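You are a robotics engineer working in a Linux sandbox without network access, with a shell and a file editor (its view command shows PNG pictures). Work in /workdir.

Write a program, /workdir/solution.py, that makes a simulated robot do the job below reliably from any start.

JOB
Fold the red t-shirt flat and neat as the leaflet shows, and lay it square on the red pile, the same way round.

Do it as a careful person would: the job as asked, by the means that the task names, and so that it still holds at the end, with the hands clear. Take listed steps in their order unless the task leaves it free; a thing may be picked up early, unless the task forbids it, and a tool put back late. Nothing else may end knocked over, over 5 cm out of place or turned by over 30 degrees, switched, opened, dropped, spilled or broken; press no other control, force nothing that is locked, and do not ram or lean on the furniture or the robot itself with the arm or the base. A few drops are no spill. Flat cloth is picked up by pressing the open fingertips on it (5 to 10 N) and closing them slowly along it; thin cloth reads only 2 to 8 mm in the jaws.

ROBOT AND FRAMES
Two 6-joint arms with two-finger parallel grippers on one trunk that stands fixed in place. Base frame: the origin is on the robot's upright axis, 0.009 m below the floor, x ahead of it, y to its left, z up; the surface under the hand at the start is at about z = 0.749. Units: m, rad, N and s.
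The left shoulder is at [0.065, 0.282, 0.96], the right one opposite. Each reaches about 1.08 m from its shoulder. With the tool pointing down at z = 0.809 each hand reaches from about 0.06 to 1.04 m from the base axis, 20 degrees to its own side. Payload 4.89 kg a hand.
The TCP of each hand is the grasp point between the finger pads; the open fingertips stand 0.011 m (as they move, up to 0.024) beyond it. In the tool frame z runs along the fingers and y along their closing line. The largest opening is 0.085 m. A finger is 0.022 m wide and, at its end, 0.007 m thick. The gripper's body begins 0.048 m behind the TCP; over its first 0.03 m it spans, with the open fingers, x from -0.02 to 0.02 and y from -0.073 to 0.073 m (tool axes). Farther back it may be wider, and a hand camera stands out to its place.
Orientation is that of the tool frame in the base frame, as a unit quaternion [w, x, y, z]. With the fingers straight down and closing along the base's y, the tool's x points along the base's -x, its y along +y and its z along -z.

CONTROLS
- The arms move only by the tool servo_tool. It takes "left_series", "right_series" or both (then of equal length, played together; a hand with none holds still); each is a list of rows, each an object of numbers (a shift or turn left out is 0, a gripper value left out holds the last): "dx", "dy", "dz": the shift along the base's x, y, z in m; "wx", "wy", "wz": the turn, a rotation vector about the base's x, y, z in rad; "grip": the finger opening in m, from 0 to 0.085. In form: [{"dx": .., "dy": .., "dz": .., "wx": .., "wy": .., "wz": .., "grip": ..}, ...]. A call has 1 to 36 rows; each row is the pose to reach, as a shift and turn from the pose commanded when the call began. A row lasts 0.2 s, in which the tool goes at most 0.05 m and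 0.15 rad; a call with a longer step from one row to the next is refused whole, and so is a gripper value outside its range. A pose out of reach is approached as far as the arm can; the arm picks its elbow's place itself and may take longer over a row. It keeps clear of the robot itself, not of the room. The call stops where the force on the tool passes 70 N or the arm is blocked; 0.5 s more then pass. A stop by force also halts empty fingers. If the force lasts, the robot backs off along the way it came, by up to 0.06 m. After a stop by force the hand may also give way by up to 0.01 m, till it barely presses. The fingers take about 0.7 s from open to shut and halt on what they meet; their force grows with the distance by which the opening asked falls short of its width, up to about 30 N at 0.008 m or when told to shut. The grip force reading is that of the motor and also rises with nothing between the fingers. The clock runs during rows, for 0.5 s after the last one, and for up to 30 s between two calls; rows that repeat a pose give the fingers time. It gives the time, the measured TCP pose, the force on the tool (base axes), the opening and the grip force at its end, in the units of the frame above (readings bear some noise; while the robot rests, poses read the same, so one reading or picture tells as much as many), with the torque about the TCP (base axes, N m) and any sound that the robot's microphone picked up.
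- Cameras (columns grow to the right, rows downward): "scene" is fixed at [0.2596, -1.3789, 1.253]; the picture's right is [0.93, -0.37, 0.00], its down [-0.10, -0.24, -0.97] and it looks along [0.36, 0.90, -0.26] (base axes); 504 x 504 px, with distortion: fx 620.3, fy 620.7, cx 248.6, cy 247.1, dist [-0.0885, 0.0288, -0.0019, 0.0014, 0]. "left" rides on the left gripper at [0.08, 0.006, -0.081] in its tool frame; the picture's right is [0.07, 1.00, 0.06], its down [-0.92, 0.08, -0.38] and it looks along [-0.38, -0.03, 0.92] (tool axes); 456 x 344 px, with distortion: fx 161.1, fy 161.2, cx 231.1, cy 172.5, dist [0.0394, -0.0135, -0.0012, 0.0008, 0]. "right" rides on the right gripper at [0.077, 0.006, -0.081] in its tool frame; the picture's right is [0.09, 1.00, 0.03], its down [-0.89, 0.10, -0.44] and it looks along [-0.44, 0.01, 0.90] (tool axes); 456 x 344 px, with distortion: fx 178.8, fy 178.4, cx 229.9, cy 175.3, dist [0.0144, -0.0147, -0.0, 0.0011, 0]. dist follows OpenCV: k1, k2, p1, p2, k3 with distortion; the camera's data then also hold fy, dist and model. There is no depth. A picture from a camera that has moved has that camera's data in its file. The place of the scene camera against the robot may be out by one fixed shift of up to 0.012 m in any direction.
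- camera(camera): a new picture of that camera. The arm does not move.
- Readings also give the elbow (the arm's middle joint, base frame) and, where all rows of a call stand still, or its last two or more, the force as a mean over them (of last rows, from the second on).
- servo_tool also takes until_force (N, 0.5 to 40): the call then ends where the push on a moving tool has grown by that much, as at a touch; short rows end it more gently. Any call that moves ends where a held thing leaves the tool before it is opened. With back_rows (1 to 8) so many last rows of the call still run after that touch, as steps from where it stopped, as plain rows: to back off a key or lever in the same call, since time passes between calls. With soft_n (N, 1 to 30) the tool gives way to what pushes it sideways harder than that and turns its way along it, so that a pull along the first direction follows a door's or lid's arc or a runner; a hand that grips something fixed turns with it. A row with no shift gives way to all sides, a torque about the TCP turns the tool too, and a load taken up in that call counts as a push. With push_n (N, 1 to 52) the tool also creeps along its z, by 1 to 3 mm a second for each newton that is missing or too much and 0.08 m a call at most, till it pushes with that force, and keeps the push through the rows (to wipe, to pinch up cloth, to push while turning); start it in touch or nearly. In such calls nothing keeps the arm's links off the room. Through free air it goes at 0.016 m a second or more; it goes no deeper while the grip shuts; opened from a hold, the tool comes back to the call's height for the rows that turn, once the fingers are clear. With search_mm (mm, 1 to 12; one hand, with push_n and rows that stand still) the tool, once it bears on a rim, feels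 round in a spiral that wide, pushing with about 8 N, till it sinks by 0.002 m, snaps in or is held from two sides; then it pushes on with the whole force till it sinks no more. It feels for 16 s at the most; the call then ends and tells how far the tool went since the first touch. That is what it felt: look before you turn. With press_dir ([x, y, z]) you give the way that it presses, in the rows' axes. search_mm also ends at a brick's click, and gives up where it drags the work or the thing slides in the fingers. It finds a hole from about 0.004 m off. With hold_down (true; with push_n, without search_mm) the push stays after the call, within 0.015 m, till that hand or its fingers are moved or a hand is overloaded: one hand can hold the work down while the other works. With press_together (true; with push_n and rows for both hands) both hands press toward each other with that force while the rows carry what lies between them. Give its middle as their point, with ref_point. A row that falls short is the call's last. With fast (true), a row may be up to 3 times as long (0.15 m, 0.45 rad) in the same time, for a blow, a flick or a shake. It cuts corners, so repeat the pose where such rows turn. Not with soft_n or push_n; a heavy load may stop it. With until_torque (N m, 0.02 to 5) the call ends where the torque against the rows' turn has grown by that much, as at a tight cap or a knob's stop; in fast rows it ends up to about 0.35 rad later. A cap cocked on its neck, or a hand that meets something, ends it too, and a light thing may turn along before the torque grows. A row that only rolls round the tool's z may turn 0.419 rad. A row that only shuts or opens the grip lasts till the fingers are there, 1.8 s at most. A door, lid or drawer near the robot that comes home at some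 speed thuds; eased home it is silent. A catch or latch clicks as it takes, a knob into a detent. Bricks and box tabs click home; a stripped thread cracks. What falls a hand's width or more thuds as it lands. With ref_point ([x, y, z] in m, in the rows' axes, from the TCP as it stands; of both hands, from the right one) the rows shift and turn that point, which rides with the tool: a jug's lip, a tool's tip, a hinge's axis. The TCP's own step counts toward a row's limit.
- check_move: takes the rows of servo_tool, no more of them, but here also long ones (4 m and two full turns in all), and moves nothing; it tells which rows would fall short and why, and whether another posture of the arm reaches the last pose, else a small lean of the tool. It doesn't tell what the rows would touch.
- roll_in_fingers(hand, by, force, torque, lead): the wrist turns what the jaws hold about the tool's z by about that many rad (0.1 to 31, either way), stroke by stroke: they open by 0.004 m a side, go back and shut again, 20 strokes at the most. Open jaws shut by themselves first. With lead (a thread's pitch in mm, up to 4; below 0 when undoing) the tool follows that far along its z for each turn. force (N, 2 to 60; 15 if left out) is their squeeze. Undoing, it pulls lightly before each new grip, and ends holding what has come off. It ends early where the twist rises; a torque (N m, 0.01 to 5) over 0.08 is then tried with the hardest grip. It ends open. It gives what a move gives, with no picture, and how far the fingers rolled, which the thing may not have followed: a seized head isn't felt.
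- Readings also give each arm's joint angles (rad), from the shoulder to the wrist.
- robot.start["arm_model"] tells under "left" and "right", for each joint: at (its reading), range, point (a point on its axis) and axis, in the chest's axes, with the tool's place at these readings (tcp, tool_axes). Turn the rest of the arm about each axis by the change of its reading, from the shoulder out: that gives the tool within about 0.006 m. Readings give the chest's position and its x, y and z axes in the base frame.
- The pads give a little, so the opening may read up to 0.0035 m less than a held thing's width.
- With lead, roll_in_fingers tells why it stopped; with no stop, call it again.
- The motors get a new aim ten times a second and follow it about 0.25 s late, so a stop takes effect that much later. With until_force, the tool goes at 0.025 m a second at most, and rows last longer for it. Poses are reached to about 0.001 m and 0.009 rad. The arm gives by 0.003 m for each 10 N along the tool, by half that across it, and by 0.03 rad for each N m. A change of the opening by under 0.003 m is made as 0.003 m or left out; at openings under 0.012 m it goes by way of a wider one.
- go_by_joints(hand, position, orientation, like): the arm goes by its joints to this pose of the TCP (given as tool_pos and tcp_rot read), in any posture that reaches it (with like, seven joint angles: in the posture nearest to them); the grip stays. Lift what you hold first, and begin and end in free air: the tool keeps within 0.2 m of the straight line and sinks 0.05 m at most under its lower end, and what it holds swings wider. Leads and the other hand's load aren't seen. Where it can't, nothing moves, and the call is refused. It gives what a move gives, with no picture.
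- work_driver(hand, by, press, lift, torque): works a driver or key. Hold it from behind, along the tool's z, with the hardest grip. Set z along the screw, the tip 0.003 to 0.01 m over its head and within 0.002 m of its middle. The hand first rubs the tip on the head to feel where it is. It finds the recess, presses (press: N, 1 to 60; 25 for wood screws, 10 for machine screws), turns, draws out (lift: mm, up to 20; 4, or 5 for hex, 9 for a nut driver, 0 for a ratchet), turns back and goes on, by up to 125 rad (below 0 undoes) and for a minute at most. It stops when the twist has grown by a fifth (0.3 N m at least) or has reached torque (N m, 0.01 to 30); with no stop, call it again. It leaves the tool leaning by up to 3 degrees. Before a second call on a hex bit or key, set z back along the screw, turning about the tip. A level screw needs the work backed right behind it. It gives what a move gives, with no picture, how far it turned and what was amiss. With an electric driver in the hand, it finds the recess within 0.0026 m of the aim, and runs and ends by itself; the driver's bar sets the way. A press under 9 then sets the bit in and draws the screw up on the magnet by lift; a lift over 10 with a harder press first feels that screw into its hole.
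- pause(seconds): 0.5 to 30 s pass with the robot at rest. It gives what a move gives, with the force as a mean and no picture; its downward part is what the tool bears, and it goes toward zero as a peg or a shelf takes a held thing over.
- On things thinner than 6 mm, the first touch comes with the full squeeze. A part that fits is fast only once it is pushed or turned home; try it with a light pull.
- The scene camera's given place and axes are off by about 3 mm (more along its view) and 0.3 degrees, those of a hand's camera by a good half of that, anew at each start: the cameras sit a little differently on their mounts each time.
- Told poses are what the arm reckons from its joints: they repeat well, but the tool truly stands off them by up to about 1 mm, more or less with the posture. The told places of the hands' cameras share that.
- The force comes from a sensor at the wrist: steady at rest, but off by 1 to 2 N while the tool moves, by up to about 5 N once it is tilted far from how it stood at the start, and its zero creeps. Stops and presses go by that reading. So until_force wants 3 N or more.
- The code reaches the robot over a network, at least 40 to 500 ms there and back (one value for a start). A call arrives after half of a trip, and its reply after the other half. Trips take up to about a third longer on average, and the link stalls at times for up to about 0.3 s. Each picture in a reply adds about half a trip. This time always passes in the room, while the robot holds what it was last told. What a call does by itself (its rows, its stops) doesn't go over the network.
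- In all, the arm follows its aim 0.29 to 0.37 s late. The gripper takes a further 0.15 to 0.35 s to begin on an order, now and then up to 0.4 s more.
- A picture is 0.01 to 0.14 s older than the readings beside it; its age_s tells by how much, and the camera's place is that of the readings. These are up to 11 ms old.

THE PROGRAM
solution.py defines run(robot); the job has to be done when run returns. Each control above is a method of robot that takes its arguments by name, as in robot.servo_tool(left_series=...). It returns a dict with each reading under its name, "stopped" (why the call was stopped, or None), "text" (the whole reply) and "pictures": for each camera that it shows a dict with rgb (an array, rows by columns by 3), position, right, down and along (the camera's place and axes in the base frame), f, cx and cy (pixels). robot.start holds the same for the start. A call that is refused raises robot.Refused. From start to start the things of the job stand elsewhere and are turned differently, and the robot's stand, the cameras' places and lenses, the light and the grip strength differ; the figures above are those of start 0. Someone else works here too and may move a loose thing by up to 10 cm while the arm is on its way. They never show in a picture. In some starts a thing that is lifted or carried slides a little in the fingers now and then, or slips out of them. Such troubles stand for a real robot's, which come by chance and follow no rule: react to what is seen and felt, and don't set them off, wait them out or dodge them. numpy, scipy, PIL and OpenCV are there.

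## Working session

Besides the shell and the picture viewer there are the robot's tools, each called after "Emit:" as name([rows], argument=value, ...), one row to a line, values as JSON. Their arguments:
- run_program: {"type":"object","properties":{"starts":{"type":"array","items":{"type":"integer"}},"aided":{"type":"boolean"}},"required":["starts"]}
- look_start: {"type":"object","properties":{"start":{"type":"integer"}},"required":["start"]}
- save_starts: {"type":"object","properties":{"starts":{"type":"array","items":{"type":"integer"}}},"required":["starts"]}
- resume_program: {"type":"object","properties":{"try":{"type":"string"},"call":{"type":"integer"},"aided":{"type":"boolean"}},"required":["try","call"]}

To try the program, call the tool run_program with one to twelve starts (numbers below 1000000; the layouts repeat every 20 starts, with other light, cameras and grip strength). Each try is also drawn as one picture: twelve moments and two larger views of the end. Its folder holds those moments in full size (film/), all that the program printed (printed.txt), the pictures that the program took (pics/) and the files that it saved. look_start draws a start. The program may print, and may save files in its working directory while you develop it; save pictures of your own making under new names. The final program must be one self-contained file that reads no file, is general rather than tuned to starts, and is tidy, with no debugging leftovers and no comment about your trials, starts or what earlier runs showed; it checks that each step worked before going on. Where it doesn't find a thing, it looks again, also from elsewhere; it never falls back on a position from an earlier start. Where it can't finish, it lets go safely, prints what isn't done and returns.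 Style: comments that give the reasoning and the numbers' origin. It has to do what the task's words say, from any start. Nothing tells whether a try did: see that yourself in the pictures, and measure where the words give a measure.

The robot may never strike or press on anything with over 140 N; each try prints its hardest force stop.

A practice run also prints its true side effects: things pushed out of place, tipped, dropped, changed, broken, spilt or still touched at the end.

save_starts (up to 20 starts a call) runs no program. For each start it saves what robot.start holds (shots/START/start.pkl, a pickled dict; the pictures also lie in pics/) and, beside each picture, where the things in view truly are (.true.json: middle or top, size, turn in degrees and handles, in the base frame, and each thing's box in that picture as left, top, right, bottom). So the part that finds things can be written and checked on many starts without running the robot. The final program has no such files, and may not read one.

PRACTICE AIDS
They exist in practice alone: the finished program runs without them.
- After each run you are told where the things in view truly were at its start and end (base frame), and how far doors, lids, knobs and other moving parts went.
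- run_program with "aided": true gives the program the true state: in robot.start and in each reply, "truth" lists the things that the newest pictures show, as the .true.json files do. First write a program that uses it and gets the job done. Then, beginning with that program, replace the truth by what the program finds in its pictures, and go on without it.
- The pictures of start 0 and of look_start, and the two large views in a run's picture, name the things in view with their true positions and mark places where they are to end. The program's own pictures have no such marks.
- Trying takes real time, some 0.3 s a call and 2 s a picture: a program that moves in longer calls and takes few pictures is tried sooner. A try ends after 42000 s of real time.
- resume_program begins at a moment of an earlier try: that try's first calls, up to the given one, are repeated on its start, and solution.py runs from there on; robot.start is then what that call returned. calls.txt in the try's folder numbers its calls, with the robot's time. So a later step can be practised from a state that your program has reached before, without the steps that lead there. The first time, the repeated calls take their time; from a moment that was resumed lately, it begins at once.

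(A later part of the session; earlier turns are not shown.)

```bash
cd /workdir && cat src/c_arms.py
```

```text
# ---------------------------------------------------------------- the arms' shape and reach
#
# A pose is six numbers: the place of the shut fingertips, the yaw of the line along which
# the fingers close (0: along y), and the level direction in which the fingers lean, as long
# as their angle from the vertical. Blending such numbers never winds the wrist the long way.

# Lengths between the joint axes, from robot.start['arm_model'].
UPPER_ARM, FOREARM, WRIST_INSET, WRIST_LINK, WRIST_TO_TCP = 0.425, 0.392, 0.134, 0.100, 0.242
TCP_TO_TIP = 0.024
REACH = UPPER_ARM + FOREARM - 0.008     # short of the straight elbow, where the arm crawls
FULL_LENGTH = np.hypot(REACH + np.hypot(WRIST_TO_TCP + TCP_TO_TIP, WRIST_LINK), WRIST_INSET)
ROLL_RANGE = 2.9                        # the last joint ends at 3.05 rad
BALLS = np.array([0.06, 0.06, 0.06, 0.07, 0.07, 0.05, 0.05, 0.05,    # upper arm, elbow, forearm
                  0.06, 0.06, 0.06, 0.05, 0.045,                     # wrist and gripper body
                  0.03, 0.026, 0.026, 0.02])                         # camera, knuckles, fingers
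# The robot keeps an arm 3 cm off the other's upper arm, and a gripper 5.5 cm.
GUARD = np.outer(np.arange(len(BALLS)) < 4, np.where(np.arange(len(BALLS)) < 11, 0.03, 0.055))
NEAREST = BALLS + BALLS[:, None] + np.maximum(GUARD, GUARD.T)
UP = np.array([0, 0, 1.0])


def rotation_of(poses):
    """The tool's axes as columns: turned by the yaw while pointing down, then leaned."""
    yaw, lean = poses[..., 3], poses[..., 4:]
    angle = np.hypot(lean[..., :1], lean[..., 1:])
    fingers = np.concatenate([lean * np.sinc(angle / np.pi), -np.cos(angle)], -1)
    closing = np.stack([-np.sin(yaw), np.cos(yaw), 0 * yaw], -1)
    closing -= dot(closing, fingers)[..., None] * (fingers - UP) / (1 + np.cos(angle))
    return np.stack([np.cross(closing, fingers), closing, fingers], -1)


def pose_from(tcp, rotation):
    fingers = rotation[:, 2]
    slope = np.hypot(*fingers[:2])
    pose = np.r_[tcp + TCP_TO_TIP * fingers, 0, fingers[:2] * np.arctan2(slope, -fingers[2]) / max(slope, 1e-9)]
    rest = rotation_of(pose).T @ rotation
    pose[3] = -angle_of(rest[:, 0])
    return pose


def pose_at(xy, z, closing, lean=(0, 0)):
    """The pose with the fingertips at a place, closing along a level direction."""
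    return np.r_[xy, z, angle_of(closing) - np.pi / 2, lean]


def raised(pose, by):
    return pose + np.r_[0, 0, by, 0, 0, 0]


def turned(poses, by):
    return poses + np.r_[0, 0, 0, by, 0, 0]


def withdrawn(poses):
    """Where hands go after letting go: back along their fingers, then up."""
    back = np.array(poses)
    back[..., :3] -= 0.045 * rotation_of(back)[..., 2]
    return np.stack([back, raised(back, 0.08)], -2)


def tip_rise(opening):
    """How far open fingertips stand back from shut ones: 13 mm wide open, on 57 mm links."""
    return 0.057 - np.sqrt(0.057 ** 2 - (opening / 2 - 0.0063) ** 2)


class Arm:
    """Where an arm's links are in a pose, elbow up."""

    def __init__(self, hand, start):
        self.side = SIDE[hand]
        self.base = np.add(start['arm_model'][hand]['point'][0], start['chest position'])

    def shape(self, poses):
        """Middles of balls that cover the arm, its overreach, and its joints' spare travel."""
        rotation = rotation_of(poses)
        tool_x, tool_y, tool_z = np.moveaxis(rotation, -1, 0)
        tip = poses[..., :3]
        wrist = tip - (WRIST_TO_TCP + TCP_TO_TIP) * tool_z
        out = wrist - self.base
        radius = np.maximum(np.hypot(out[..., 0], out[..., 1]), 0.14)
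        bearing = np.arctan2(out[..., 1], out[..., 0]) + self.side * np.arcsin(WRIST_INSET / radius)
        ahead = np.stack([np.cos(bearing), np.sin(bearing), 0 * bearing], -1)
        across = np.cross(UP, ahead)
        link = np.cross(tool_z, across)
        off_singular = np.sqrt(dot(link, link))
        link /= np.maximum(off_singular, 1e-6)[..., None]
        knee = wrist - WRIST_LINK * link
        run, rise = dot(knee - self.base, ahead), knee[..., 2] - self.base[2]
        span = np.hypot(run, rise)
        lift = np.arctan2(rise, run) + np.arccos(np.clip(
            (UPPER_ARM ** 2 + span ** 2 - FOREARM ** 2) / (2 * UPPER_ARM * span), -1, 1))
        upper = UPPER_ARM * (np.cos(lift)[..., None] * ahead + np.sin(lift)[..., None] * UP)
        inset = -self.side * WRIST_INSET * across
        elbow, end = self.base + upper, knee - inset
        balls = [self.base + inset + f * upper for f in (0.05, 0.38, 0.7, 1)]
        balls += [elbow + f * (end - elbow) for f in (0, 0.25, 0.5, 0.75, 1)]
        balls += [knee, wrist, tip - 0.19 * tool_z, tip - 0.12 * tool_z, tip - 0.11 * tool_z + 0.085 * tool_x,
                  tip - 0.075 * tool_z + 0.04 * tool_y, tip - 0.075 * tool_z - 0.04 * tool_y, tip - 0.02 * tool_z]
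        roll = np.arctan2(-dot(link, tool_y), -dot(link, tool_x))
        wound = poses[..., 3] - bearing
        roll = wound + wrap(roll - wound)
        balls = np.stack(balls, -2)
        off_trunk = np.sqrt(balls[..., 0] ** 2 + balls[..., 1] ** 2) - BALLS - np.where(balls[..., 2] < 1.1, 0.1, 0.04)
        spare = np.minimum.reduce([span - 0.25, radius - 0.25, 0.3 * (off_singular - 0.45),
                                   0.3 * (ROLL_RANGE - np.abs(roll)), off_trunk.min(-1)])
        return balls, span - REACH, spare

    def drawn_in(self, poses, margin=0):
        """The poses, each brought toward the shoulder by as much as it is out of reach."""
        poses = np.array(poses, float)
        for _ in range(4):
            out = poses[..., :2] - self.base[:2]
            over = np.maximum(self.shape(poses)[1] + margin, 0)
            poses[..., :2] -= out * (over / np.linalg.norm(out, axis=-1))[..., None]
        return poses


def gap_between(balls, other):
    apart = np.sqrt(np.abs((balls ** 2).sum(-1)[..., :, None] + (other ** 2).sum(-1)[..., None, :]
                           - 2 * balls @ np.swapaxes(other, -1, -2)))
    return (apart - NEAREST).min((-1, -2))


# The share of the shirt that may hang over the table's rim. Cloth slides on the table with a
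# third of its load, and the rim adds to that, so it would slip off with a share of 0.36.
OVERHANG = 0.27


class Room:
    """What has been found out about the table and the things on it."""

    def __init__(self):
        self.z = ROUGH_TABLE_Z
        self.table = self.leaflet = self.pile = None
        self.pile_height = 0.065
        self.berth = 0.018         # beside the pile: its shirts lie that far askew, and shift at a touch

    @contextlib.contextmanager
    def imagine(self, **things):
        """Plan as if these things stood otherwise."""
        known = dict(vars(self))
        vars(self).update(things)
        try:
            yield
        finally:

    def gap(self, balls):
        """The least clearance of an arm from the things; fingers may come down on table and pile."""
        height = balls[..., 2] - self.z
        gap = (height - BALLS)[..., :-1].min(-1) + 0.015
        if self.pile:
            off_pile = self.pile.outside(balls)
            berth = self.berth * (off_pile[..., -1:] > 0)
            apart = np.maximum(off_pile, height - self.pile_height + 0.015 - berth) - berth
            gap = np.minimum(gap, (apart - BALLS)[..., :-1].min(-1))
            # Tall furniture stands a good 0.1 m beyond the table's end that is farther from the pile;
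            # beside the robot its handles nearly halve that distance.
            ahead, aside = self.table.coordinates(balls)
            beyond = -np.sign(self.table.local(self.pile.centre)[1]) * aside - TABLE_SIZE[1] / 2
            gap = np.minimum(gap, (np.where(ahead < -0.55, 0.06, 0.1) - beyond - BALLS).min(-1))
        if self.leaflet:
            behind_foot = self.leaflet.coordinates(balls)[0] + LEAFLET_SIZE[0] / 2
            off_face = (height * LEAFLET_LEAN - behind_foot * LEAFLET_HEIGHT) / np.hypot(LEAFLET_LEAN, LEAFLET_HEIGHT)
            apart = np.maximum.reduce([self.leaflet.outside(balls), height - LEAFLET_HEIGHT, off_face])
            gap = np.minimum(gap, (apart - BALLS).min(-1) - 0.015)
        return gap

    def clear(self, points):
        """How far points on the table are from the pile and the leaflet."""
        return np.minimum(self.pile.outside(points), self.leaflet.outside(points) - 0.01)

    def free(self, points):
        """How far they are from those and from the table's rim."""
        return np.minimum(-self.table.outside(points), self.clear(points))

    def hanging(self, rims):
        """The share of an outline's depth that lies beyond the table's rim."""
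        beyond = self.table.outside(rims)
        return beyond.max(-1) / np.ptp(beyond, axis=-1)

    def spots(self, margin):
        """Places on the table, 3 cm apart, with that much free room around them."""
        spots = self.table.world(lattice(*(np.arange(-size / 2, size / 2, 0.03) for size in TABLE_SIZE)))
        return spots[self.free(spots) > margin]

    def headings(self, degrees):
        return self.table.angle + np.radians(np.arange(0, 360, degrees))

    def places(self, outline, angles):
        """Frames in which cloth of this outline stays on the table and off the other things, and
        the cost of a narrow fit in each."""
        middle, rim = outline.mean(0), outline[::12]
        spots = self.spots(0.08)
        spots = spots[np.linalg.norm(spots, axis=1) < 1.05]
        frames = []
        for angle in angles:
            turn = Frame((0, 0), angle)
            rims = spots[:, None] + turn.world(rim - middle)
            roomy = (self.clear(rims).min(-1) > 0.015) & (self.hanging(rims) < OVERHANG)
            frames += [Frame(spot - turn.world(middle), angle) for spot in spots[roomy]]
        free = np.array([self.free(frame.world(rim)).min() for frame in frames])
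        return np.array(frames), np.interp(free, (-0.13, -0.08, 0.015, 0.05), (25, 10, 0.7, 0))


# ---------------------------------------------------------------- choosing hands and leans

IMPOSSIBLE = 100.0
LEVEL_LEANS = np.radians(sorted(range(-64, 65, 8), key=abs))
FREE_LEANS = np.array([[0, 0]] + [np.radians(tilt) * heading(a) for tilt in (12, 25, 40, 58)
                                  for a in np.radians(np.arange(0, 360, 36))])
LONGEST_LEAN = np.arctan2(WRIST_TO_TCP + TCP_TO_TIP, WRIST_LINK)    # puts the hand in line with the arm
STRETCHES = np.array([0.25, 0.45, 0.6, 0.75, 0.88, 1])              # shares of the way to that lean


def tightness(gap):
    """The cost of a clearance: nothing from 4 cm on, and prohibitive below zero."""
    return np.where(gap < 0, IMPOSSIBLE * (1 - gap), (np.maximum(0.04 - gap, 0) / 0.04) ** 2)


class Planner:
    """Fits wished-for tracks of poses to the arms.

    Fingers that press on the table must both touch it, so in a track's `pressed` stages a
    hand may lean only about its closing line; in the others any way. A hand may also be
    turned by half a turn, and by `turns` where the closing line is not critical: one list of
    angles for all tracks or one for each, which `turning` applies.
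    """

    def __init__(self, arms, room):
        self.arms, self.room = arms, room

    def choices(self, hand, tracks, pressed):
        """For tracks (..., stage, 6): poses (..., stage, lean, 6), their balls and their costs."""
        arm = self.arms[hand]
        tracks = np.array(tracks, float)
        yaw = np.unwrap(tracks[..., 3], axis=-1)
        out = tracks[..., :2] - arm.base[:2]
        wound = yaw - np.arctan2(out[..., 1], out[..., 0]) - 0.2 * arm.side
        middle = (wound.max(-1, keepdims=True) + wound.min(-1, keepdims=True)) / 2
        tracks[..., 3] = yaw + wrap(middle) - middle
        longest = LONGEST_LEAN * out / np.linalg.norm(out, axis=-1, keepdims=True) - tracks[..., 4:]
        leans = np.concatenate([np.broadcast_to(FREE_LEANS, tracks.shape[:-1] + FREE_LEANS.shape),
                                STRETCHES[:, None] * longest[..., None, :]], -2)
        level = np.resize(LEVEL_LEANS, leans.shape[-2])[:, None]
        weight, on_table = np.ones((tracks.shape[-2], 1)), np.ones(leans.shape[:-1])
        for stage in pressed:
            leans[..., stage, :, :] = level * np.moveaxis(heading(tracks[..., stage, 3]), 0, -1)[..., None, :]
            weight[stage] = 8
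            on_table[..., stage, :] = -4 * self.room.table.outside(tracks[..., stage, None, :])
        poses = np.repeat(tracks[..., None, :], leans.shape[-2], -2)
        poses[..., 4:] += leans
        balls, over, spare = arm.shape(poses)
        gap = np.minimum.reduce([self.room.gap(balls), spare, -4 * over, on_table])
        return poses, balls, tightness(gap) + weight * (leans ** 2).sum(-1)

    def at_arms_length(self, tracks):
        """Which of many sets of tracks (set, track, stage, 6) stay within the arms' full length."""
        near = {hand: np.linalg.norm(tracks[..., :3] - arm.base, axis=-1).max(-1) < FULL_LENGTH
                for hand, arm in self.arms.items()}
        return np.any([np.all([near[hand][:, k] for k, hand in enumerate(order)], 0)
                       for order in itertools.permutations(HANDS, tracks.shape[1])], 0)

    def ways(self, hand, tracks, turns=(0,), pressed=(0,), turning=turned, held=False):
        """For each way to turn a hand: its least cost, that of the turn itself, and its choices."""
        for turn, half in itertools.product(turns, (0,) if held else (0, np.pi)):
            poses, balls, costs = self.choices(hand, turned(turning(tracks, turn), half), pressed)
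            yield 3 * turn ** 2 + costs.min(-1).sum(-1), 3 * turn ** 2, poses, balls, costs

    def alone(self, hand, tracks, **options):
        """The cost of many tracks (..., stage, 6) for an arm, if the other were not there."""
        return np.min([way[0] for way in self.ways(hand, tracks, **options)], 0)

    def rough_cost(self, tracks, turns=(0,), **options):
        """The cost of many sets of tracks (set, track, stage, 6), the arms taken one by one."""
        costs = [{hand: self.alone(hand, track, turns=angles, **options) for hand in HANDS}
                 for track, angles in zip(tracks.swapaxes(0, 1), itertools.cycle(np.atleast_2d(turns)))]
        return np.min([sum(cost[hand] for cost, hand in zip(costs, order))
                       for order in itertools.permutations(HANDS, len(costs))], 0)

    def step_costs(self, frames, tracks_in, **options):
        """The rough cost of a step in each frame. Most are ruled out by the arms' length alone."""
        tracks = np.array([tracks_in(frame, self.room.z) for frame in frames])
        costs = np.full(len(frames), 10 * IMPOSSIBLE)
        near = np.flatnonzero(self.at_arms_length(tracks)) if len(frames) else []
        for first in range(0, len(near), 60):
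            costs[near[first:first + 60]] = self.rough_cost(tracks[near[first:first + 60]], **options)
        return costs

    def plan(self, tracks, turns=(0,), orders=None, **options):
< truncated lines 292-324 >
...     return best

    def gap(self, order, poses):
        """The least clearance of these hands in poses (hand, ..., 6), from all that limits them."""
        shapes = [self.arms[hand].shape(part) for hand, part in zip(order, poses)]
        gaps = [np.minimum.reduce([self.room.gap(balls), spare, -4 * over]) for balls, over, spare in shapes]
        return np.minimum.reduce(gaps + [gap_between(shapes[0][0], other[0]) for other in shapes[1:]])

    def together(self, order, ways):
        """Stage by stage, the leans that keep the arms apart, on the way too, and change least."""
        total, chosen = 0, []
        extra = np.zeros((len(ways), 1, 2))
        stages = len(ways[0][0])
        for stage in range(stages):
            poses, balls, costs = (np.array([way[k][stage] for way in ways]) for k in range(3))
            leans = poses[..., 4:] - poses[:, :1, 4:]
            costs += 0.5 * ((leans - extra) ** 2).sum(-1)
            for thorough in (False, True):
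                if thorough:
                    joint = costs[0] if len(ways) == 1 else (
                        costs[0][:, None] + costs[1] + tightness(gap_between(balls[0][:, None], balls[1])))
                    picks = np.array(np.unravel_index(np.argsort(joint, axis=None)[:40], joint.shape))
                else:
                    picks = costs.argmin(1, keepdims=True)
                ends = np.take_along_axis(poses, picks[..., None], 1)[:, :, None]
                before = chosen[-1][:, None, None] if chosen else ends
                passed = before + (ends - before) * np.linspace(0.2, 1, 5)[:, None]
                if chosen and stage == stages - 1:
                    away = [self.arms[hand].drawn_in(withdrawn(end[:, 0]), 0.01) for hand, end in zip(order, ends)]
                    passed = np.concatenate([passed, away], 2)
                gap = self.gap(order, passed).min(-1)
                cost = np.take_along_axis(costs, picks, 1).sum(0) + tightness(gap)
                if gap[0] > 0.035 or costs.min(1).max() > IMPOSSIBLE:
                    break
            total += cost.min()
            extra = np.take_along_axis(leans, picks[:, cost.argmin(), None, None], 1)
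            chosen.append(ends[:, cost.argmin(), 0])
            if total > IMPOSSIBLE:
                break
        return total, np.swapaxes(chosen, 0, 1)


# ---------------------------------------------------------------- moving and looking

ROW_SHIFT, ROW_TURN, CALL_ROWS = 0.044, 0.14, 36      # just inside servo_tool's limits
WIDE_OPEN = 0.085
HOVER = 0.13                                          # clears the heap and shows the camera the cloth below
PRESS_N = 7                                           # the task asks for 5 to 10 N on cloth


class Hands:
    """The robot's controls in terms of poses."""

    def __init__(self, robot, room):
        self.robot, self.room = robot, room
        self.arms = {hand: Arm(hand, robot.start) for hand in HANDS}
        self.pose = {}
        self.stalls = 0            # moves that were held up since the hands last came through
        self.chance = np.random.default_rng(0)
        self.note(robot.start)
        # A picture is clear from its top edge to the fingertips, 30 degrees ahead of the tool's
        # axis. This is how far ahead of that axis the middle of the clear part lies.
        self.squint = {}
        for hand in HANDS:
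            camera = robot.start['pictures'][hand]
            pitch = np.arcsin(-rotation_of(self.pose[hand])[:, 0] @ camera['along'])
            self.squint[hand] = (np.radians(30) + pitch - np.arctan2(camera['cy'], camera['f'])) / 2

    def note(self, reply):
        self.reply = reply
        for hand in HANDS:
            rotation = Rotation.from_quat(np.roll(reply[hand + '_tcp_rot'], -1)).as_matrix()
            # Of the yaws a whole turn apart, only one lies within the last joint's range.
            pose = pose_from(np.array(reply[hand + '_tool_pos']), rotation)
            poses = pose + np.outer((0, 1, -1), (0, 0, 0, 2 * np.pi, 0, 0))
            self.pose[hand] = poses[self.arms[hand].shape(poses)[2].argmax()]

    def settle(self):
        """Fresh readings, after the half second that the fingers take for their last millimetres."""
        self.note(self.robot.pause(seconds=0.5))

    def width(self, hand):
        return self.reply[hand + '_width']

    def force(self, hand):
        return np.array(self.reply[hand + '_ft_force'])

    def home(self, hand):
        """Where a hand waits: as far out to its own side as the room allows."""
        arm = self.arms[hand]
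        poses = np.array([np.r_[arm.base + [0.42, aside * arm.side, 0.17], 0, 0, 0]
                          for aside in np.arange(0.03 if self.room.pile else -WRIST_INSET, -0.26, -0.02)])
        return poses[np.minimum(self.room.gap(arm.shape(poses)[0]), 0.04).argmax()]

    def blend(self, tracks, pace=ROW_SHIFT):
        """Poses row by row from where the hands are through the stages of their tracks."""
        stops = np.array([np.vstack([self.pose[hand], track]) for hand, track in tracks.items()])
        paces = np.broadcast_to(pace, stops.shape[1] - 1)
        rows = []
        for k, step in enumerate(paces):
            leg = stops[:, k + 1] - stops[:, k]
            turn = np.hypot(leg[:, 3], np.linalg.norm(leg[:, 4:], axis=1)).max() * 1.15
            count = int(np.ceil(max(np.linalg.norm(leg[:, :3], axis=1).max() / step,
                                    turn / (ROW_TURN * max(1, step / ROW_SHIFT)), 1)))
            rows += [stops[:, k] + leg * (n + 1) / count for n in range(count)]
        return dict(zip(tracks, np.swapaxes(rows, 0, 1)))

    def play(self, rows, grip=None, **options):
        """Run rows of poses; `grip` is one opening or one for each row. True if a touch ended it."""
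        count = len(next(iter(rows.values())))
        for first in range(0, count, CALL_ROWS):
            part = slice(first, first + CALL_ROWS)
            series = {}
            for hand, poses in rows.items():
                poses = np.vstack([self.pose[hand], poses[part]])
                rotation = rotation_of(poses)
                tcp = poses[:, :3] - TCP_TO_TIP * rotation[:, :, 2]
                steps = np.c_[tcp[1:] - tcp[0], Rotation.from_matrix(rotation[1:] @ rotation[0].T).as_rotvec()]
                if grip is not None:
                    steps = np.c_[steps, np.broadcast_to(grip, count)[part]]
                series[hand + '_series'] = [dict(zip(('dx', 'dy', 'dz', 'wx', 'wy', 'wz', 'grip'), step))
                                            for step in steps.tolist()]
            try:
                self.note(self.robot.servo_tool(**series, **options))
                trouble = self.reply['stopped']
            except self.robot.Refused as refusal:
                trouble = f'a move was refused: {refusal}'
            if trouble and 'as much as was asked' in trouble:
                return True
            short = max(np.linalg.norm(self.pose[hand][:3] - poses[part][-1][:3]) for hand, poses in rows.items())
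            if trouble or short > 0.015 and 'push_n' not in options:
                self.stalls += 1
                raise Setback(trouble or f'a hand fell short by {short:.3f} m')
        return False

    def eased(self, rows):
        """The rows, cut finer where one arm follows close upon the other. The robot keeps each
        arm off where the other truly is, and that lags its aim by nearly two rows."""
        count = len(next(iter(rows.values())))
        poses = {hand: np.vstack([self.pose[hand], rows.get(hand, [self.pose[hand]] * count)]) for hand in HANDS}
        left, right = (self.arms[hand].shape(poses[hand])[0] for hand in HANDS)
        late = np.maximum(np.arange(count) - 1, 0)
        gap = np.minimum(gap_between(left[1:], right[late]), gap_between(left[late], right[1:]))
        closing = gap < np.minimum(gap_between(left[1:], right[1:]) - 0.01, 0.015)
        parts = np.where(ndimage.binary_dilation(closing, iterations=2), 4, 1)
        times = np.cumsum(np.repeat(1 / parts, parts))
        return {hand: interp1d(range(count + 1), poses[hand], axis=0)(times) for hand in rows}

    def follow(self, tracks, pace=ROW_SHIFT, grip=None, **options):
        if np.max(pace) > ROW_SHIFT:
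            options['fast'] = True
        return self.play(self.eased(self.blend(tracks, pace)), grip, **options)

    def clearance(self, rows):
        """The gap in each row of poses, for the arms against each other and the things."""
        shapes = [self.arms[hand].shape(rows.get(hand, self.pose[hand])) for hand in HANDS]
        left, right = (np.minimum(self.room.gap(balls), spare + 0.02) for balls, _, spare in shapes)
        return np.minimum(gap_between(shapes[0][0], shapes[1][0]), np.minimum(left, right))

    def within_reach(self, rows):
        return {hand: self.arms[hand].drawn_in(poses) for hand, poses in rows.items()}

    def plain_ways(self, hand, goal):
        """A hand's ways to a goal: up to one of two heights, across early, late, evenly or by its home, and down."""
        for height in (HOVER, 0.34):
            leave, arrive = (raised(pose, max(0, self.room.z + height - pose[2])) for pose in (self.pose[hand], goal))
            for middle in ((leave + arrive) / 2, arrive, leave, self.home(hand)):
                yield self.pose[hand], leave, middle, arrive, goal

    def way_to(self, goals):
        """Tracks to both hands' goals. The best of the plain ways is bent at random for as long as
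        it is tight, and the more the oftener the arms have just been held up."""
        ways = np.array(list(itertools.product(*(self.plain_ways(hand, goals[hand]) for hand in HANDS))))
        wanted = 0.03 + 0.015 * min(self.stalls, 3)
        shares = (1 - np.cos(np.linspace(0, np.pi, 15)))[:, None] / 2
        for attempt in range(30):
            legs = np.diff(ways, axis=2)
            passed = ways[:, :, :-1, None] + legs[:, :, :, None] * shares
            gaps = self.clearance(self.within_reach(dict(zip(HANDS, passed.swapaxes(0, 1))))).clip(max=wanted)
            length = np.maximum(np.linalg.norm(legs[..., :3], axis=-1), np.linalg.norm(legs[..., 3:], axis=-1) / 3)
            best = np.argmax(gaps.min((1, 2)) + gaps.mean((1, 2)) - 0.005 * length.max(1).sum(1))
            way, gaps = ways[best], gaps[best].ravel()
            if gaps.min() > min(gaps[0], gaps[-1], 0.02) - 0.001 and attempt >= 5 * self.stalls:
                break
            ways = np.repeat([way], 48, 0)
            bends = self.chance.normal(size=(47, 2, 3, 6)) * (self.chance.random((47, 2, 3, 1)) < 0.4)
            ways[1:, :, 1:4] += bends * [0.03, 0.03, 0.03, 0.15, 0.15, 0.15]
            ways[:, :, 1:4, 2] = ways[:, :, 1:4, 2].clip(self.room.z + HOVER)
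        if gaps.min() < min(gaps[0], 0) - 0.01:
            raise Setback('no clear way for the hands')
        return dict(zip(HANDS, way[:, 1:]))

    def go(self, goals, grip=None, then=None):
        """Bring empty hands to poses through free air. A hand with no goal makes way, also for
        the tracks `then` that are to follow."""
        goals = dict(goals)
        for hand in HANDS:
            if hand not in goals:
                other, = goals
                ahead = self.blend({other: np.vstack([goals[other], *(then or {}).values()])})[other]
                crowded = gap_between(self.arms[other].shape(ahead)[0], self.arms[hand].shape(self.pose[hand])[0])
                goals[hand] = self.home(hand) if crowded.min() < 0.08 else self.pose[hand]
        self.follow(self.within_reach(self.blend(self.way_to(goals), 0.04)), grip=grip)
        self.stalls = 0

    def picture(self, hand):
        """A picture from a hand's camera, with a mask of what the robot itself hides in it."""
        picture = dict(self.robot.camera(camera=hand)['pictures'][hand])
        rows, cols = picture['rgb'].shape[:2]
        pixels = np.stack(np.meshgrid(np.arange(1.5, cols, 4), np.arange(1.5, rows, 4)), -1)
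        lens = np.array([[picture['f'], 0, picture['cx']], [0, picture.get('fy', picture['f']), picture['cy']], [0, 0, 1]])
        flat = cv2.undistortPoints(pixels.reshape(-1, 1, 2), lens, np.array(picture.get('dist', (0,) * 5), float))[:, 0]
        rays = np.c_[flat, np.ones(len(flat))] @ np.array([picture['right'], picture['down'], picture['along']])
        rays /= np.linalg.norm(rays, axis=1, keepdims=True)
        # Its own fingers hide all beyond the line from the lens over the fingertips' edge.
        rotation = rotation_of(self.pose[hand])
        to_edge = (self.pose[hand][:3] - picture['position']) @ rotation + [0.015, 0, 0.002]
        in_tool = rays @ rotation
        hidden = in_tool[:, 0] * to_edge[2] < in_tool[:, 2] * to_edge[0]
        for other in HANDS:
            balls = self.arms[other].shape(self.pose[other])[0] - picture['position']
            for ball, radius in list(zip(balls, BALLS + 0.025))[:9 if other == hand else None]:
                hidden |= rays @ ball > np.sqrt(max(ball @ ball - radius ** 2, 0))
        picture['hidden'] = cv2.resize(hidden.reshape(pixels.shape[:2]).astype(np.uint8), (cols, rows),
                                       interpolation=cv2.INTER_NEAREST)
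        return picture

    def viewpoint(self, hand, target, height, over=None):
        """A pose from which a hand's camera sees the target from as nearly above `over` as the
        arm allows, and its cost."""
        arm = self.arms[hand]
        over = target if over is None else over
        out = unit(over - arm.base[:2])
        back, turn, tilt, higher = lattice(np.arange(-0.06, 0.7, 0.03), np.radians([0, 25, -25, 50, -50]),
                                           np.radians([0, 7]), [0, 0.08, 0.16]).reshape(-1, 4).T
        lens = np.c_[over - back[:, None] * out, self.room.z + height + higher]
        yaw = angle_of(out) + turn
        aim = target - lens[:, :2]
        slope = np.maximum(np.linalg.norm(aim, axis=1), 1e-6)
        lean = aim * (np.arctan2(slope, height + higher) / slope)[:, None] + (heading(yaw) * (tilt - self.squint[hand])).T
        poses = np.c_[lens, yaw, lean]
        poses[:, :3] += rotation_of(poses) @ [-0.078, 0, 0.105]
        balls, too_far, spare = arm.shape(poses)
        cost = (0.1 * tightness(np.minimum.reduce([self.room.gap(balls), spare, -4 * too_far]))
                + np.abs(back) + 0.02 * np.abs(turn) + 0.3 * tilt + 0.6 * higher)
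        return cost.min(), poses[cost.argmin()]

    def look(self, target, height, over=None, hands=HANDS):
        """A picture of a place on the table, taken by the hand that has the better view."""
        views = {hand: self.viewpoint(hand, target, height, over) for hand in hands}
        hand = min(views, key=lambda hand: views[hand][0] + 0.05 * np.linalg.norm(views[hand][1][:3] - self.home(hand)[:3]))
        goals = {other: self.home(other) for other in HANDS}
        goals[hand] = views[hand][1]
        self.go(goals)
        return self.picture(hand)
```

```bash
cd /workdir && cat src/d_shirt.py src/e_scout.py
```

```text
# ---------------------------------------------------------------- the shirt in the pictures
#
# The shirt's frame has its origin in the middle of the body and its first axis toward the
# collar. The outline was measured on the shirt lying flat.

LENGTH, HALF_WIDTH = 0.486, 0.171
TOP = LENGTH / 2
HALF_OUTLINE = np.array([(-TOP, HALF_WIDTH),                 # corner of the hem
                         (TOP - 0.197, HALF_WIDTH),          # armpit
                         (TOP - 0.197, 0.218),               # lower corner of the cuff
                         (TOP - 0.117, 0.264),               # upper corner of the cuff
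                         (TOP - 0.050, 0.150),               # shoulder
                         (TOP, 0.050),                       # side of the collar
                         (TOP - 0.008, 0.025)])              # back of the neck
OUTLINE = resample(np.vstack([HALF_OUTLINE, HALF_OUTLINE[::-1] * [1, -1]]))
SHIRT_AREA = cv2.contourArea(OUTLINE.astype(np.float32))
FOLDED_SIZE = (0.228, 0.2)     # half the length less what the crease takes up; the leaflet's width
FOLDED_HEIGHT = 0.025
TAPER = 0.025


def crease(along):
    """How far a side crease lies from the middle. The creases close in toward the hem, because the
    narrow flaps there unroll by some 2 cm when the folded shirt is turned over."""
    return 0.098 + TAPER * along


def folded_outline(sides, halved=False):
    """The outline with these sides (1: left, -1: right) folded in, and the hem up if halved."""
    along, across = OUTLINE.T
    for side in sides:
        across = side * np.minimum(side * across, crease(along.clip(0) if halved else along))
    # The hem fills in a part of the shoulders' slope.
    return resample(np.c_[(along + 0.018).clip(0.007, TOP) if halved else along, across])


def sleeveless(points):
    """An outline cut off at the shoulders: a sleeve that lies turned in is folded away just as well."""
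    widest = np.where(points[:, 0] > 0, HALF_OUTLINE[4, 1], np.inf)
    return np.c_[points[:, 0], points[:, 1].clip(-widest, widest)]


class Sight:
    """The shirt as seen from above."""

    def __init__(self, grid, mask, printed):
        self.grid, self.mask = grid, mask
        self.rim = grid.outline(mask)
        self.centre = grid.xy[mask].mean(0)
        self.area = mask.sum() * grid.cell ** 2
        self.depths = grid.cell * np.where(mask, ndimage.distance_transform_edt(mask) - 0.5,
                                           0.5 - ndimage.distance_transform_edt(~mask))
        self.pizza, self.letters = (grid.xy[(self.depths > -0.015) & part] for part in printed)

    def depth(self, points):
        """How far points lie inside the rim."""
        pixels = (np.atleast_2d(points) - self.grid.origin) / self.grid.cell
        return ndimage.map_coordinates(self.depths, pixels.T[::-1], order=1, mode='nearest')

    def edge(self, point, outward):
        """Where the line through a point leaves the cloth, as near that point as it does."""
        steps = np.arange(-0.08, 0.08, 0.001)
        inside = self.depth(point + steps[:, None] * outward) > 0
        leaves = steps[:-1][inside[:-1] & ~inside[1:]]
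        if not len(leaves):
            raise Setback('an edge of the shirt is not where it should be')
        return point + leaves[np.abs(leaves).argmin()] * outward

    def corners(self, arm=0.026, widest=np.radians(130)):
        """Where the rim juts out: its index there, the angle, and the direction into the cloth."""
        steps = round(arm / RIM_STEP)
        ahead, behind = (np.roll(self.rim, k, 0) - self.rim for k in (-steps, steps))
        angles = (angle_of(behind.T) - angle_of(ahead.T)) % (2 * np.pi)
        sharpest = angles == ndimage.minimum_filter1d(angles, 2 * steps + 1, mode='wrap')
        return [(k, angles[k], heading(angle_of(ahead[k]) + angles[k] / 2))
                for k in np.flatnonzero(sharpest & (angles < widest))]

    def hem(self):
        """The two corners of the hem, or None: a straight edge as long as the shirt is wide,
        from which both sides leave at right angles."""
        best = (1, None)
        for (first, *_), (second, *_) in itertools.permutations(self.corners(0.04), 2):
            rim = np.roll(self.rim, -first, 0)
            last = (second - first) % len(rim)
            along, inward = Frame(rim[0], angle_of(rim[last] - rim[0])).local(rim).T
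            if last + 90 < len(rim):
                width = along[last]
                sides = np.r_[along[-45:], along[last:last + 45] - width]
                flaw = max(abs(width - 2 * HALF_WIDTH + 0.015) / 0.05, np.abs(inward[:last]).max() / 0.04,
                           np.abs(sides).max() / 0.04, 0.06 / max(min(inward[-45], inward[last + 45]), 1e-3))
                if flaw < best[0]:
                    best = (flaw, rim[[0, last]])
        return best[1]

    def shows_front(self, hem):
        """Whether the print's lettering shows, which lies half way up the front.

        A collar end that has flopped over onto the back shows print too, but with the pizza
        nearer the hem. The counted part of the lettering covers some 550 cells.
        """
        up, across = hem.local(self.letters).T
        in_place = (np.abs(up - TOP) < 0.03) & (np.abs(np.abs(across) - 0.05) < 0.02)
        return in_place.sum() - (hem.local(self.pizza)[:, 0] < TOP - 0.03).sum() > 200

    def fit(self, outline, guess, table):
        """The shirt's frame if it has this outline, and the worst misfit either way.

        What hangs over the table's rim is left out.
        """
        def on_table(points):
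            return points[table.outside(frame.world(points)) < -0.012]

        body, frame = sleeveless(outline), guess
        shift = self.rim[table.outside(self.rim) < -0.012].mean(0) - guess.world(on_table(outline).mean(0))
        frame = Frame(guess.centre + shift, guess.angle)
        for scale in (0.02, 0.004):
            firm = on_table(outline[(body == outline).all(1)][::3])
            place = optimize.least_squares(lambda place: self.depth(Frame(place[:2], place[2]).world(firm)),
                                           np.r_[frame.centre, frame.angle], loss='cauchy', f_scale=scale, x_scale=(1, 1, 5)).x
            frame = Frame(place[:2], place[2])
        seen = sleeveless(frame.local(self.rim))
        return frame, max(cKDTree(one).query(on_table(other))[0].max() for one, other in ((body, seen), (seen, body)))


def find_pile(picture, z, near):
    """The pile's footprint, its first axis toward the collar, and the cells of its print; or None.

    The pizza slice points away from the collar, so its cells are skewed that way.
    """
    grid = Grid(near, 0.34, 0.002)
    colours, shown = grid.draw(picture, z)
    if shown.mean() < 0.2:
        return None
    colours = balanced(colours, shown)
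    red = ndimage.binary_opening(cloth(colours) & shown, iterations=2)
    found = blobs(ndimage.binary_opening(ndimage.binary_fill_holes(red), iterations=6), 0.035 / grid.cell ** 2)
    for blob in sorted(found, key=lambda blob: np.linalg.norm(grid.xy[blob].mean(0) - near))[:1]:
        slices = blobs(ndimage.binary_fill_holes(yellow(colours, red & blob)), 0.002 / grid.cell ** 2)
        centre, size, degrees = cv2.minAreaRect(grid.xy[blob].astype(np.float32))
        if slices and max(size) < 0.31 and shown[ndimage.binary_dilation(blob, iterations=3)].all():
            cells = grid.xy[max(slices, key=np.sum)]
            quarter = min(range(4), key=lambda k: np.mean(
                ((cells - cells.mean(0)) @ heading(np.radians(degrees + 90 * k))) ** 3))
            return Frame(centre, wrap(np.radians(degrees + 90 * quarter)), np.roll(size, quarter)), cells
    return None


# ---------------------------------------------------------------- finding the things

PINCH_OPENING = 0.044
CLOTH_HEIGHT = 0.004           # the level of a flat shirt's rim: two layers


class Scout:
    """Looks and feels, and keeps the room's description up to date."""

    def __init__(self, hands, planner):
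        self.hands, self.planner, self.room = hands, planner, hands.room
        self.shirt_at = self.pile_print = self.doubted = None

    def locate(self, pictures, overview):
        """Note where the table, the leaflet, the heap and the pile are. False if one is missing."""
        room = self.room
        shirts = find_shirts(pictures, room.z)
        if len(shirts) < 2:
            return False
        table = find_table([*pictures, overview], room.z, shirts[0])
        leaflet = find_leaflet([*pictures, overview], room.z, table)
        shirts = find_shirts(pictures, room.z, table)
        if len(shirts) < 2 or not leaflet:
            return False
        room.table, room.leaflet = table, leaflet
        self.shirt_at, room.pile = shirts[0], Frame(shirts[1], table.angle, (0.28, 0.28))
        return True

    def survey(self):
        """Look around from above the leaflet's height till all is found, then feel the heights."""
        hands, room = self.hands, self.room
        pictures = []
        for ahead, aside in ((0.5, 0.22), (0.68, 0.25), (0.95, 0.3), (0.6, 0.6), (1.0, 0.0)):
            hands.go({hand: hands.viewpoint(hand, np.array([ahead, aside * SIDE[hand] - 0.1]), 0.65,
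                                            np.array([0.65, 0.3 * SIDE[hand] - 0.05]))[1] for hand in HANDS}, WIDE_OPEN)
            pictures += [hands.picture(hand) for hand in HANDS]
            if len(pictures) > 4:
                overview = hands.robot.camera(camera='scene')['pictures']['scene']
                if self.locate(pictures, overview):
                    break
        else:
            raise GiveUp('the shirt, the pile and the leaflet were not all found')
        spots = room.spots(0.08)
        apart = np.linalg.norm(spots - self.shirt_at, axis=1)
        room.z = self.feel(spots[apart > 0.3], apart[apart > 0.3], room.z)
        self.locate(pictures, overview)
        room.pile_height = self.feel_pile()
        self.measure_pile()

    def feel(self, spots, dislike, rough_z):
        """The height of the surface, by a touch at the handiest of some spots."""
        tracks = np.array([[[pose_at(spot, rough_z + 0.03, (0, 1))]] for spot in spots])
        cost, plan = self.planner.plan(tracks[np.argmin(self.planner.rough_cost(tracks) + dislike)])
        if cost > IMPOSSIBLE:
            raise GiveUp('the table or the pile is out of reach')
        (hand, (pose,)), = plan.items()
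        self.hands.go({hand: pose}, PINCH_OPENING)
        touched = self.hands.follow({hand: [raised(pose, -0.065)]}, 0.002, until_force=4)
        # A leaning finger touches with the corner of its 22 mm wide tip.
        lean = np.linalg.norm(pose[4:])
        z = self.hands.pose[hand][2] + tip_rise(PINCH_OPENING) - 0.011 * np.sin(lean)
        self.hands.follow({hand: [raised(pose, 0.06)]})
        if not touched:
            raise Setback('no surface was felt where one was seen')
        return z

    def feel_pile(self):
        room = self.room
        return self.feel(room.pile.world([(0, 0), (-0.04, 0)]), [0, 0.1], room.z + room.pile_height) - room.z

    def sight_pile(self, shirt=None):
        """The pile's footprint and print. A shirt that was sighted is left out: close by, the two would merge."""
        room = self.room
        for height, back in ((0.48, 0), (0.6, 0.05), (0.7, 0.15)):
            picture = self.hands.look(room.pile.centre, height, room.pile.centre - back * room.table.axes[0])
            if shirt:
                picture = greyed(picture, shirt.rim, room.z + CLOTH_HEIGHT)
            found = find_pile(picture, room.z + room.pile_height - 0.005, room.pile.centre)
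            if found:
                return found
        raise Setback('the pile was not recognised')

    def measure_pile(self, shirt=None):
        self.room.pile, self.pile_print = self.sight_pile(shirt)

    def silhouette(self):
        """The rim of the pile and of what lies on it, in the pile's frame. Each half is seen from
        straight above its side, so that a flap that hangs down there shows as well."""
        room, pile = self.room, self.room.pile
        grid = Grid(pile.centre, 0.28, 0.002)
        halves = []
        for side in (1, -1):
            picture = self.hands.look(pile.world((0.02, side * pile.size[1] / 2)), 0.42)
            seen, _, _ = cloth_from_above(grid, [picture], room.z + room.pile_height - FOLDED_HEIGHT / 2,
                                          room.table.outside(grid.xy) < -0.005)
            if not seen.any():
                raise Setback('the pile is no longer where it was seen')
            rim = pile.local(grid.outline(ndimage.binary_opening(seen, iterations=2)))
            halves.append(rim[side * rim[:, 1] > 0])
        return np.vstack(halves)

    def pile_has_moved(self, pictures):
        """Whether half of the pile's pizza print is missing from its place, as after a shift of 3 cm."""
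        room = self.room
        grid = Grid(room.pile.centre, 0.3, 0.004)
        within = room.table.outside(grid.xy) < -0.06
        _, count, printed = cloth_from_above(grid, pictures, room.z + room.pile_height, within)
        return grid.read((count > 0) & ~printed[0], self.pile_print).mean() > 0.5

    def shirt_in(self, pictures):
        """The shirt in these pictures or None, and places at its rim that they do not show."""
        room = self.room
        grid = Grid(self.shirt_at, 0.6, 0.002)
        within = (room.table.outside(grid.xy) < 0.03) & (room.leaflet.outside(grid.xy) > 0)
        common, count, printed = cloth_from_above(grid, pictures, room.z + CLOTH_HEIGHT, within)
        common = ndimage.binary_opening(common & (room.pile.outside(grid.xy) > 0.012), iterations=2)
        found = blobs(ndimage.binary_fill_holes(common), 0.012 / grid.cell ** 2)
        if not found:
            return None, []
        mask = max(found, key=np.sum)
        return Sight(grid, mask, printed), grid.xy[ndimage.binary_dilation(mask, iterations=4) & (count == 0)]

    def sight_shirt(self):
        """The whole shirt, from above and from either side, so that only its footprint counts;
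        or None if it is not on the table."""
        hands, table = self.hands, self.room.table
        for target in (self.shirt_at, *table.world([(-0.1, 0.3), (-0.1, 0), (0.15, 0.2)])):
            self.shirt_at = target
            pictures = [hands.look(target, 0.62)]
            sight, unseen = self.shirt_in(pictures)
            if sight:
                break
        else:
            return None
        self.shirt_at = sight.centre
        radius = np.linalg.norm(sight.rim - sight.centre, axis=1).max()
        for hand in HANDS:
            over = sight.centre + [0, SIDE[hand] * min(radius + 0.03, 0.2)]
            pictures.append(hands.look(sight.centre, min(0.2 + 1.2 * radius, 0.55), over, [hand]))
        if self.pile_has_moved(pictures):
            with contextlib.suppress(Setback):      # the shirt may have fallen across it
                self.measure_pile()
        for _ in range(4):
            sight, unseen = self.shirt_in(pictures)
            if not sight:
                break
            if not len(unseen):
                self.shirt_at = sight.centre
                return sight
            pictures.append(hands.look(unseen[len(unseen) // 2], 0.55))
        raise Setback('the shirt could not be seen whole')

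    def check_unmoved(self, sight, poses):
        """A last look by hands that hover over these poses. High folds or the print can mislead so
        close a view, so it is left out when a new sighting has just proved it wrong."""
        if self.doubted and np.abs(sight.depth(self.doubted.rim)).mean() < 0.002:
            return
        if not all(self.still_there(sight, hand, pose[:2]) for hand, pose in poses.items()):
            self.doubted = sight
            raise Setback('the shirt is no longer where it was seen')

    def still_there(self, sight, hand, spot):
        """Whether the hand's camera shows the cloth around a spot as it was sighted."""
        grid = Grid(spot, 0.3, 0.002)
        colours, shown = grid.draw(self.hands.picture(hand), self.room.z + CLOTH_HEIGHT)
        depth = sight.grid.read(sight.depths, grid.xy)
        bare = shown & (depth < 0) & (self.room.free(grid.xy) > 0)
        if bare.sum() < 1000:
            return True        # the other hand is in the way, and its own camera will tell
        seen = cloth(balanced(colours, bare))
        far = np.linalg.norm(grid.xy - spot, axis=-1)
        inside, beside = (seen[part][np.argsort(far[part])[:400]]
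                          for part in (shown & (depth > 0.005), bare & (np.abs(depth + 0.011) < 0.005)))
        # High folds hide some of the table beside the rim, so that test is the milder one.
        return inside.sum() >= 0.9 * inside.size and beside.sum() <= 0.8 * beside.size
```

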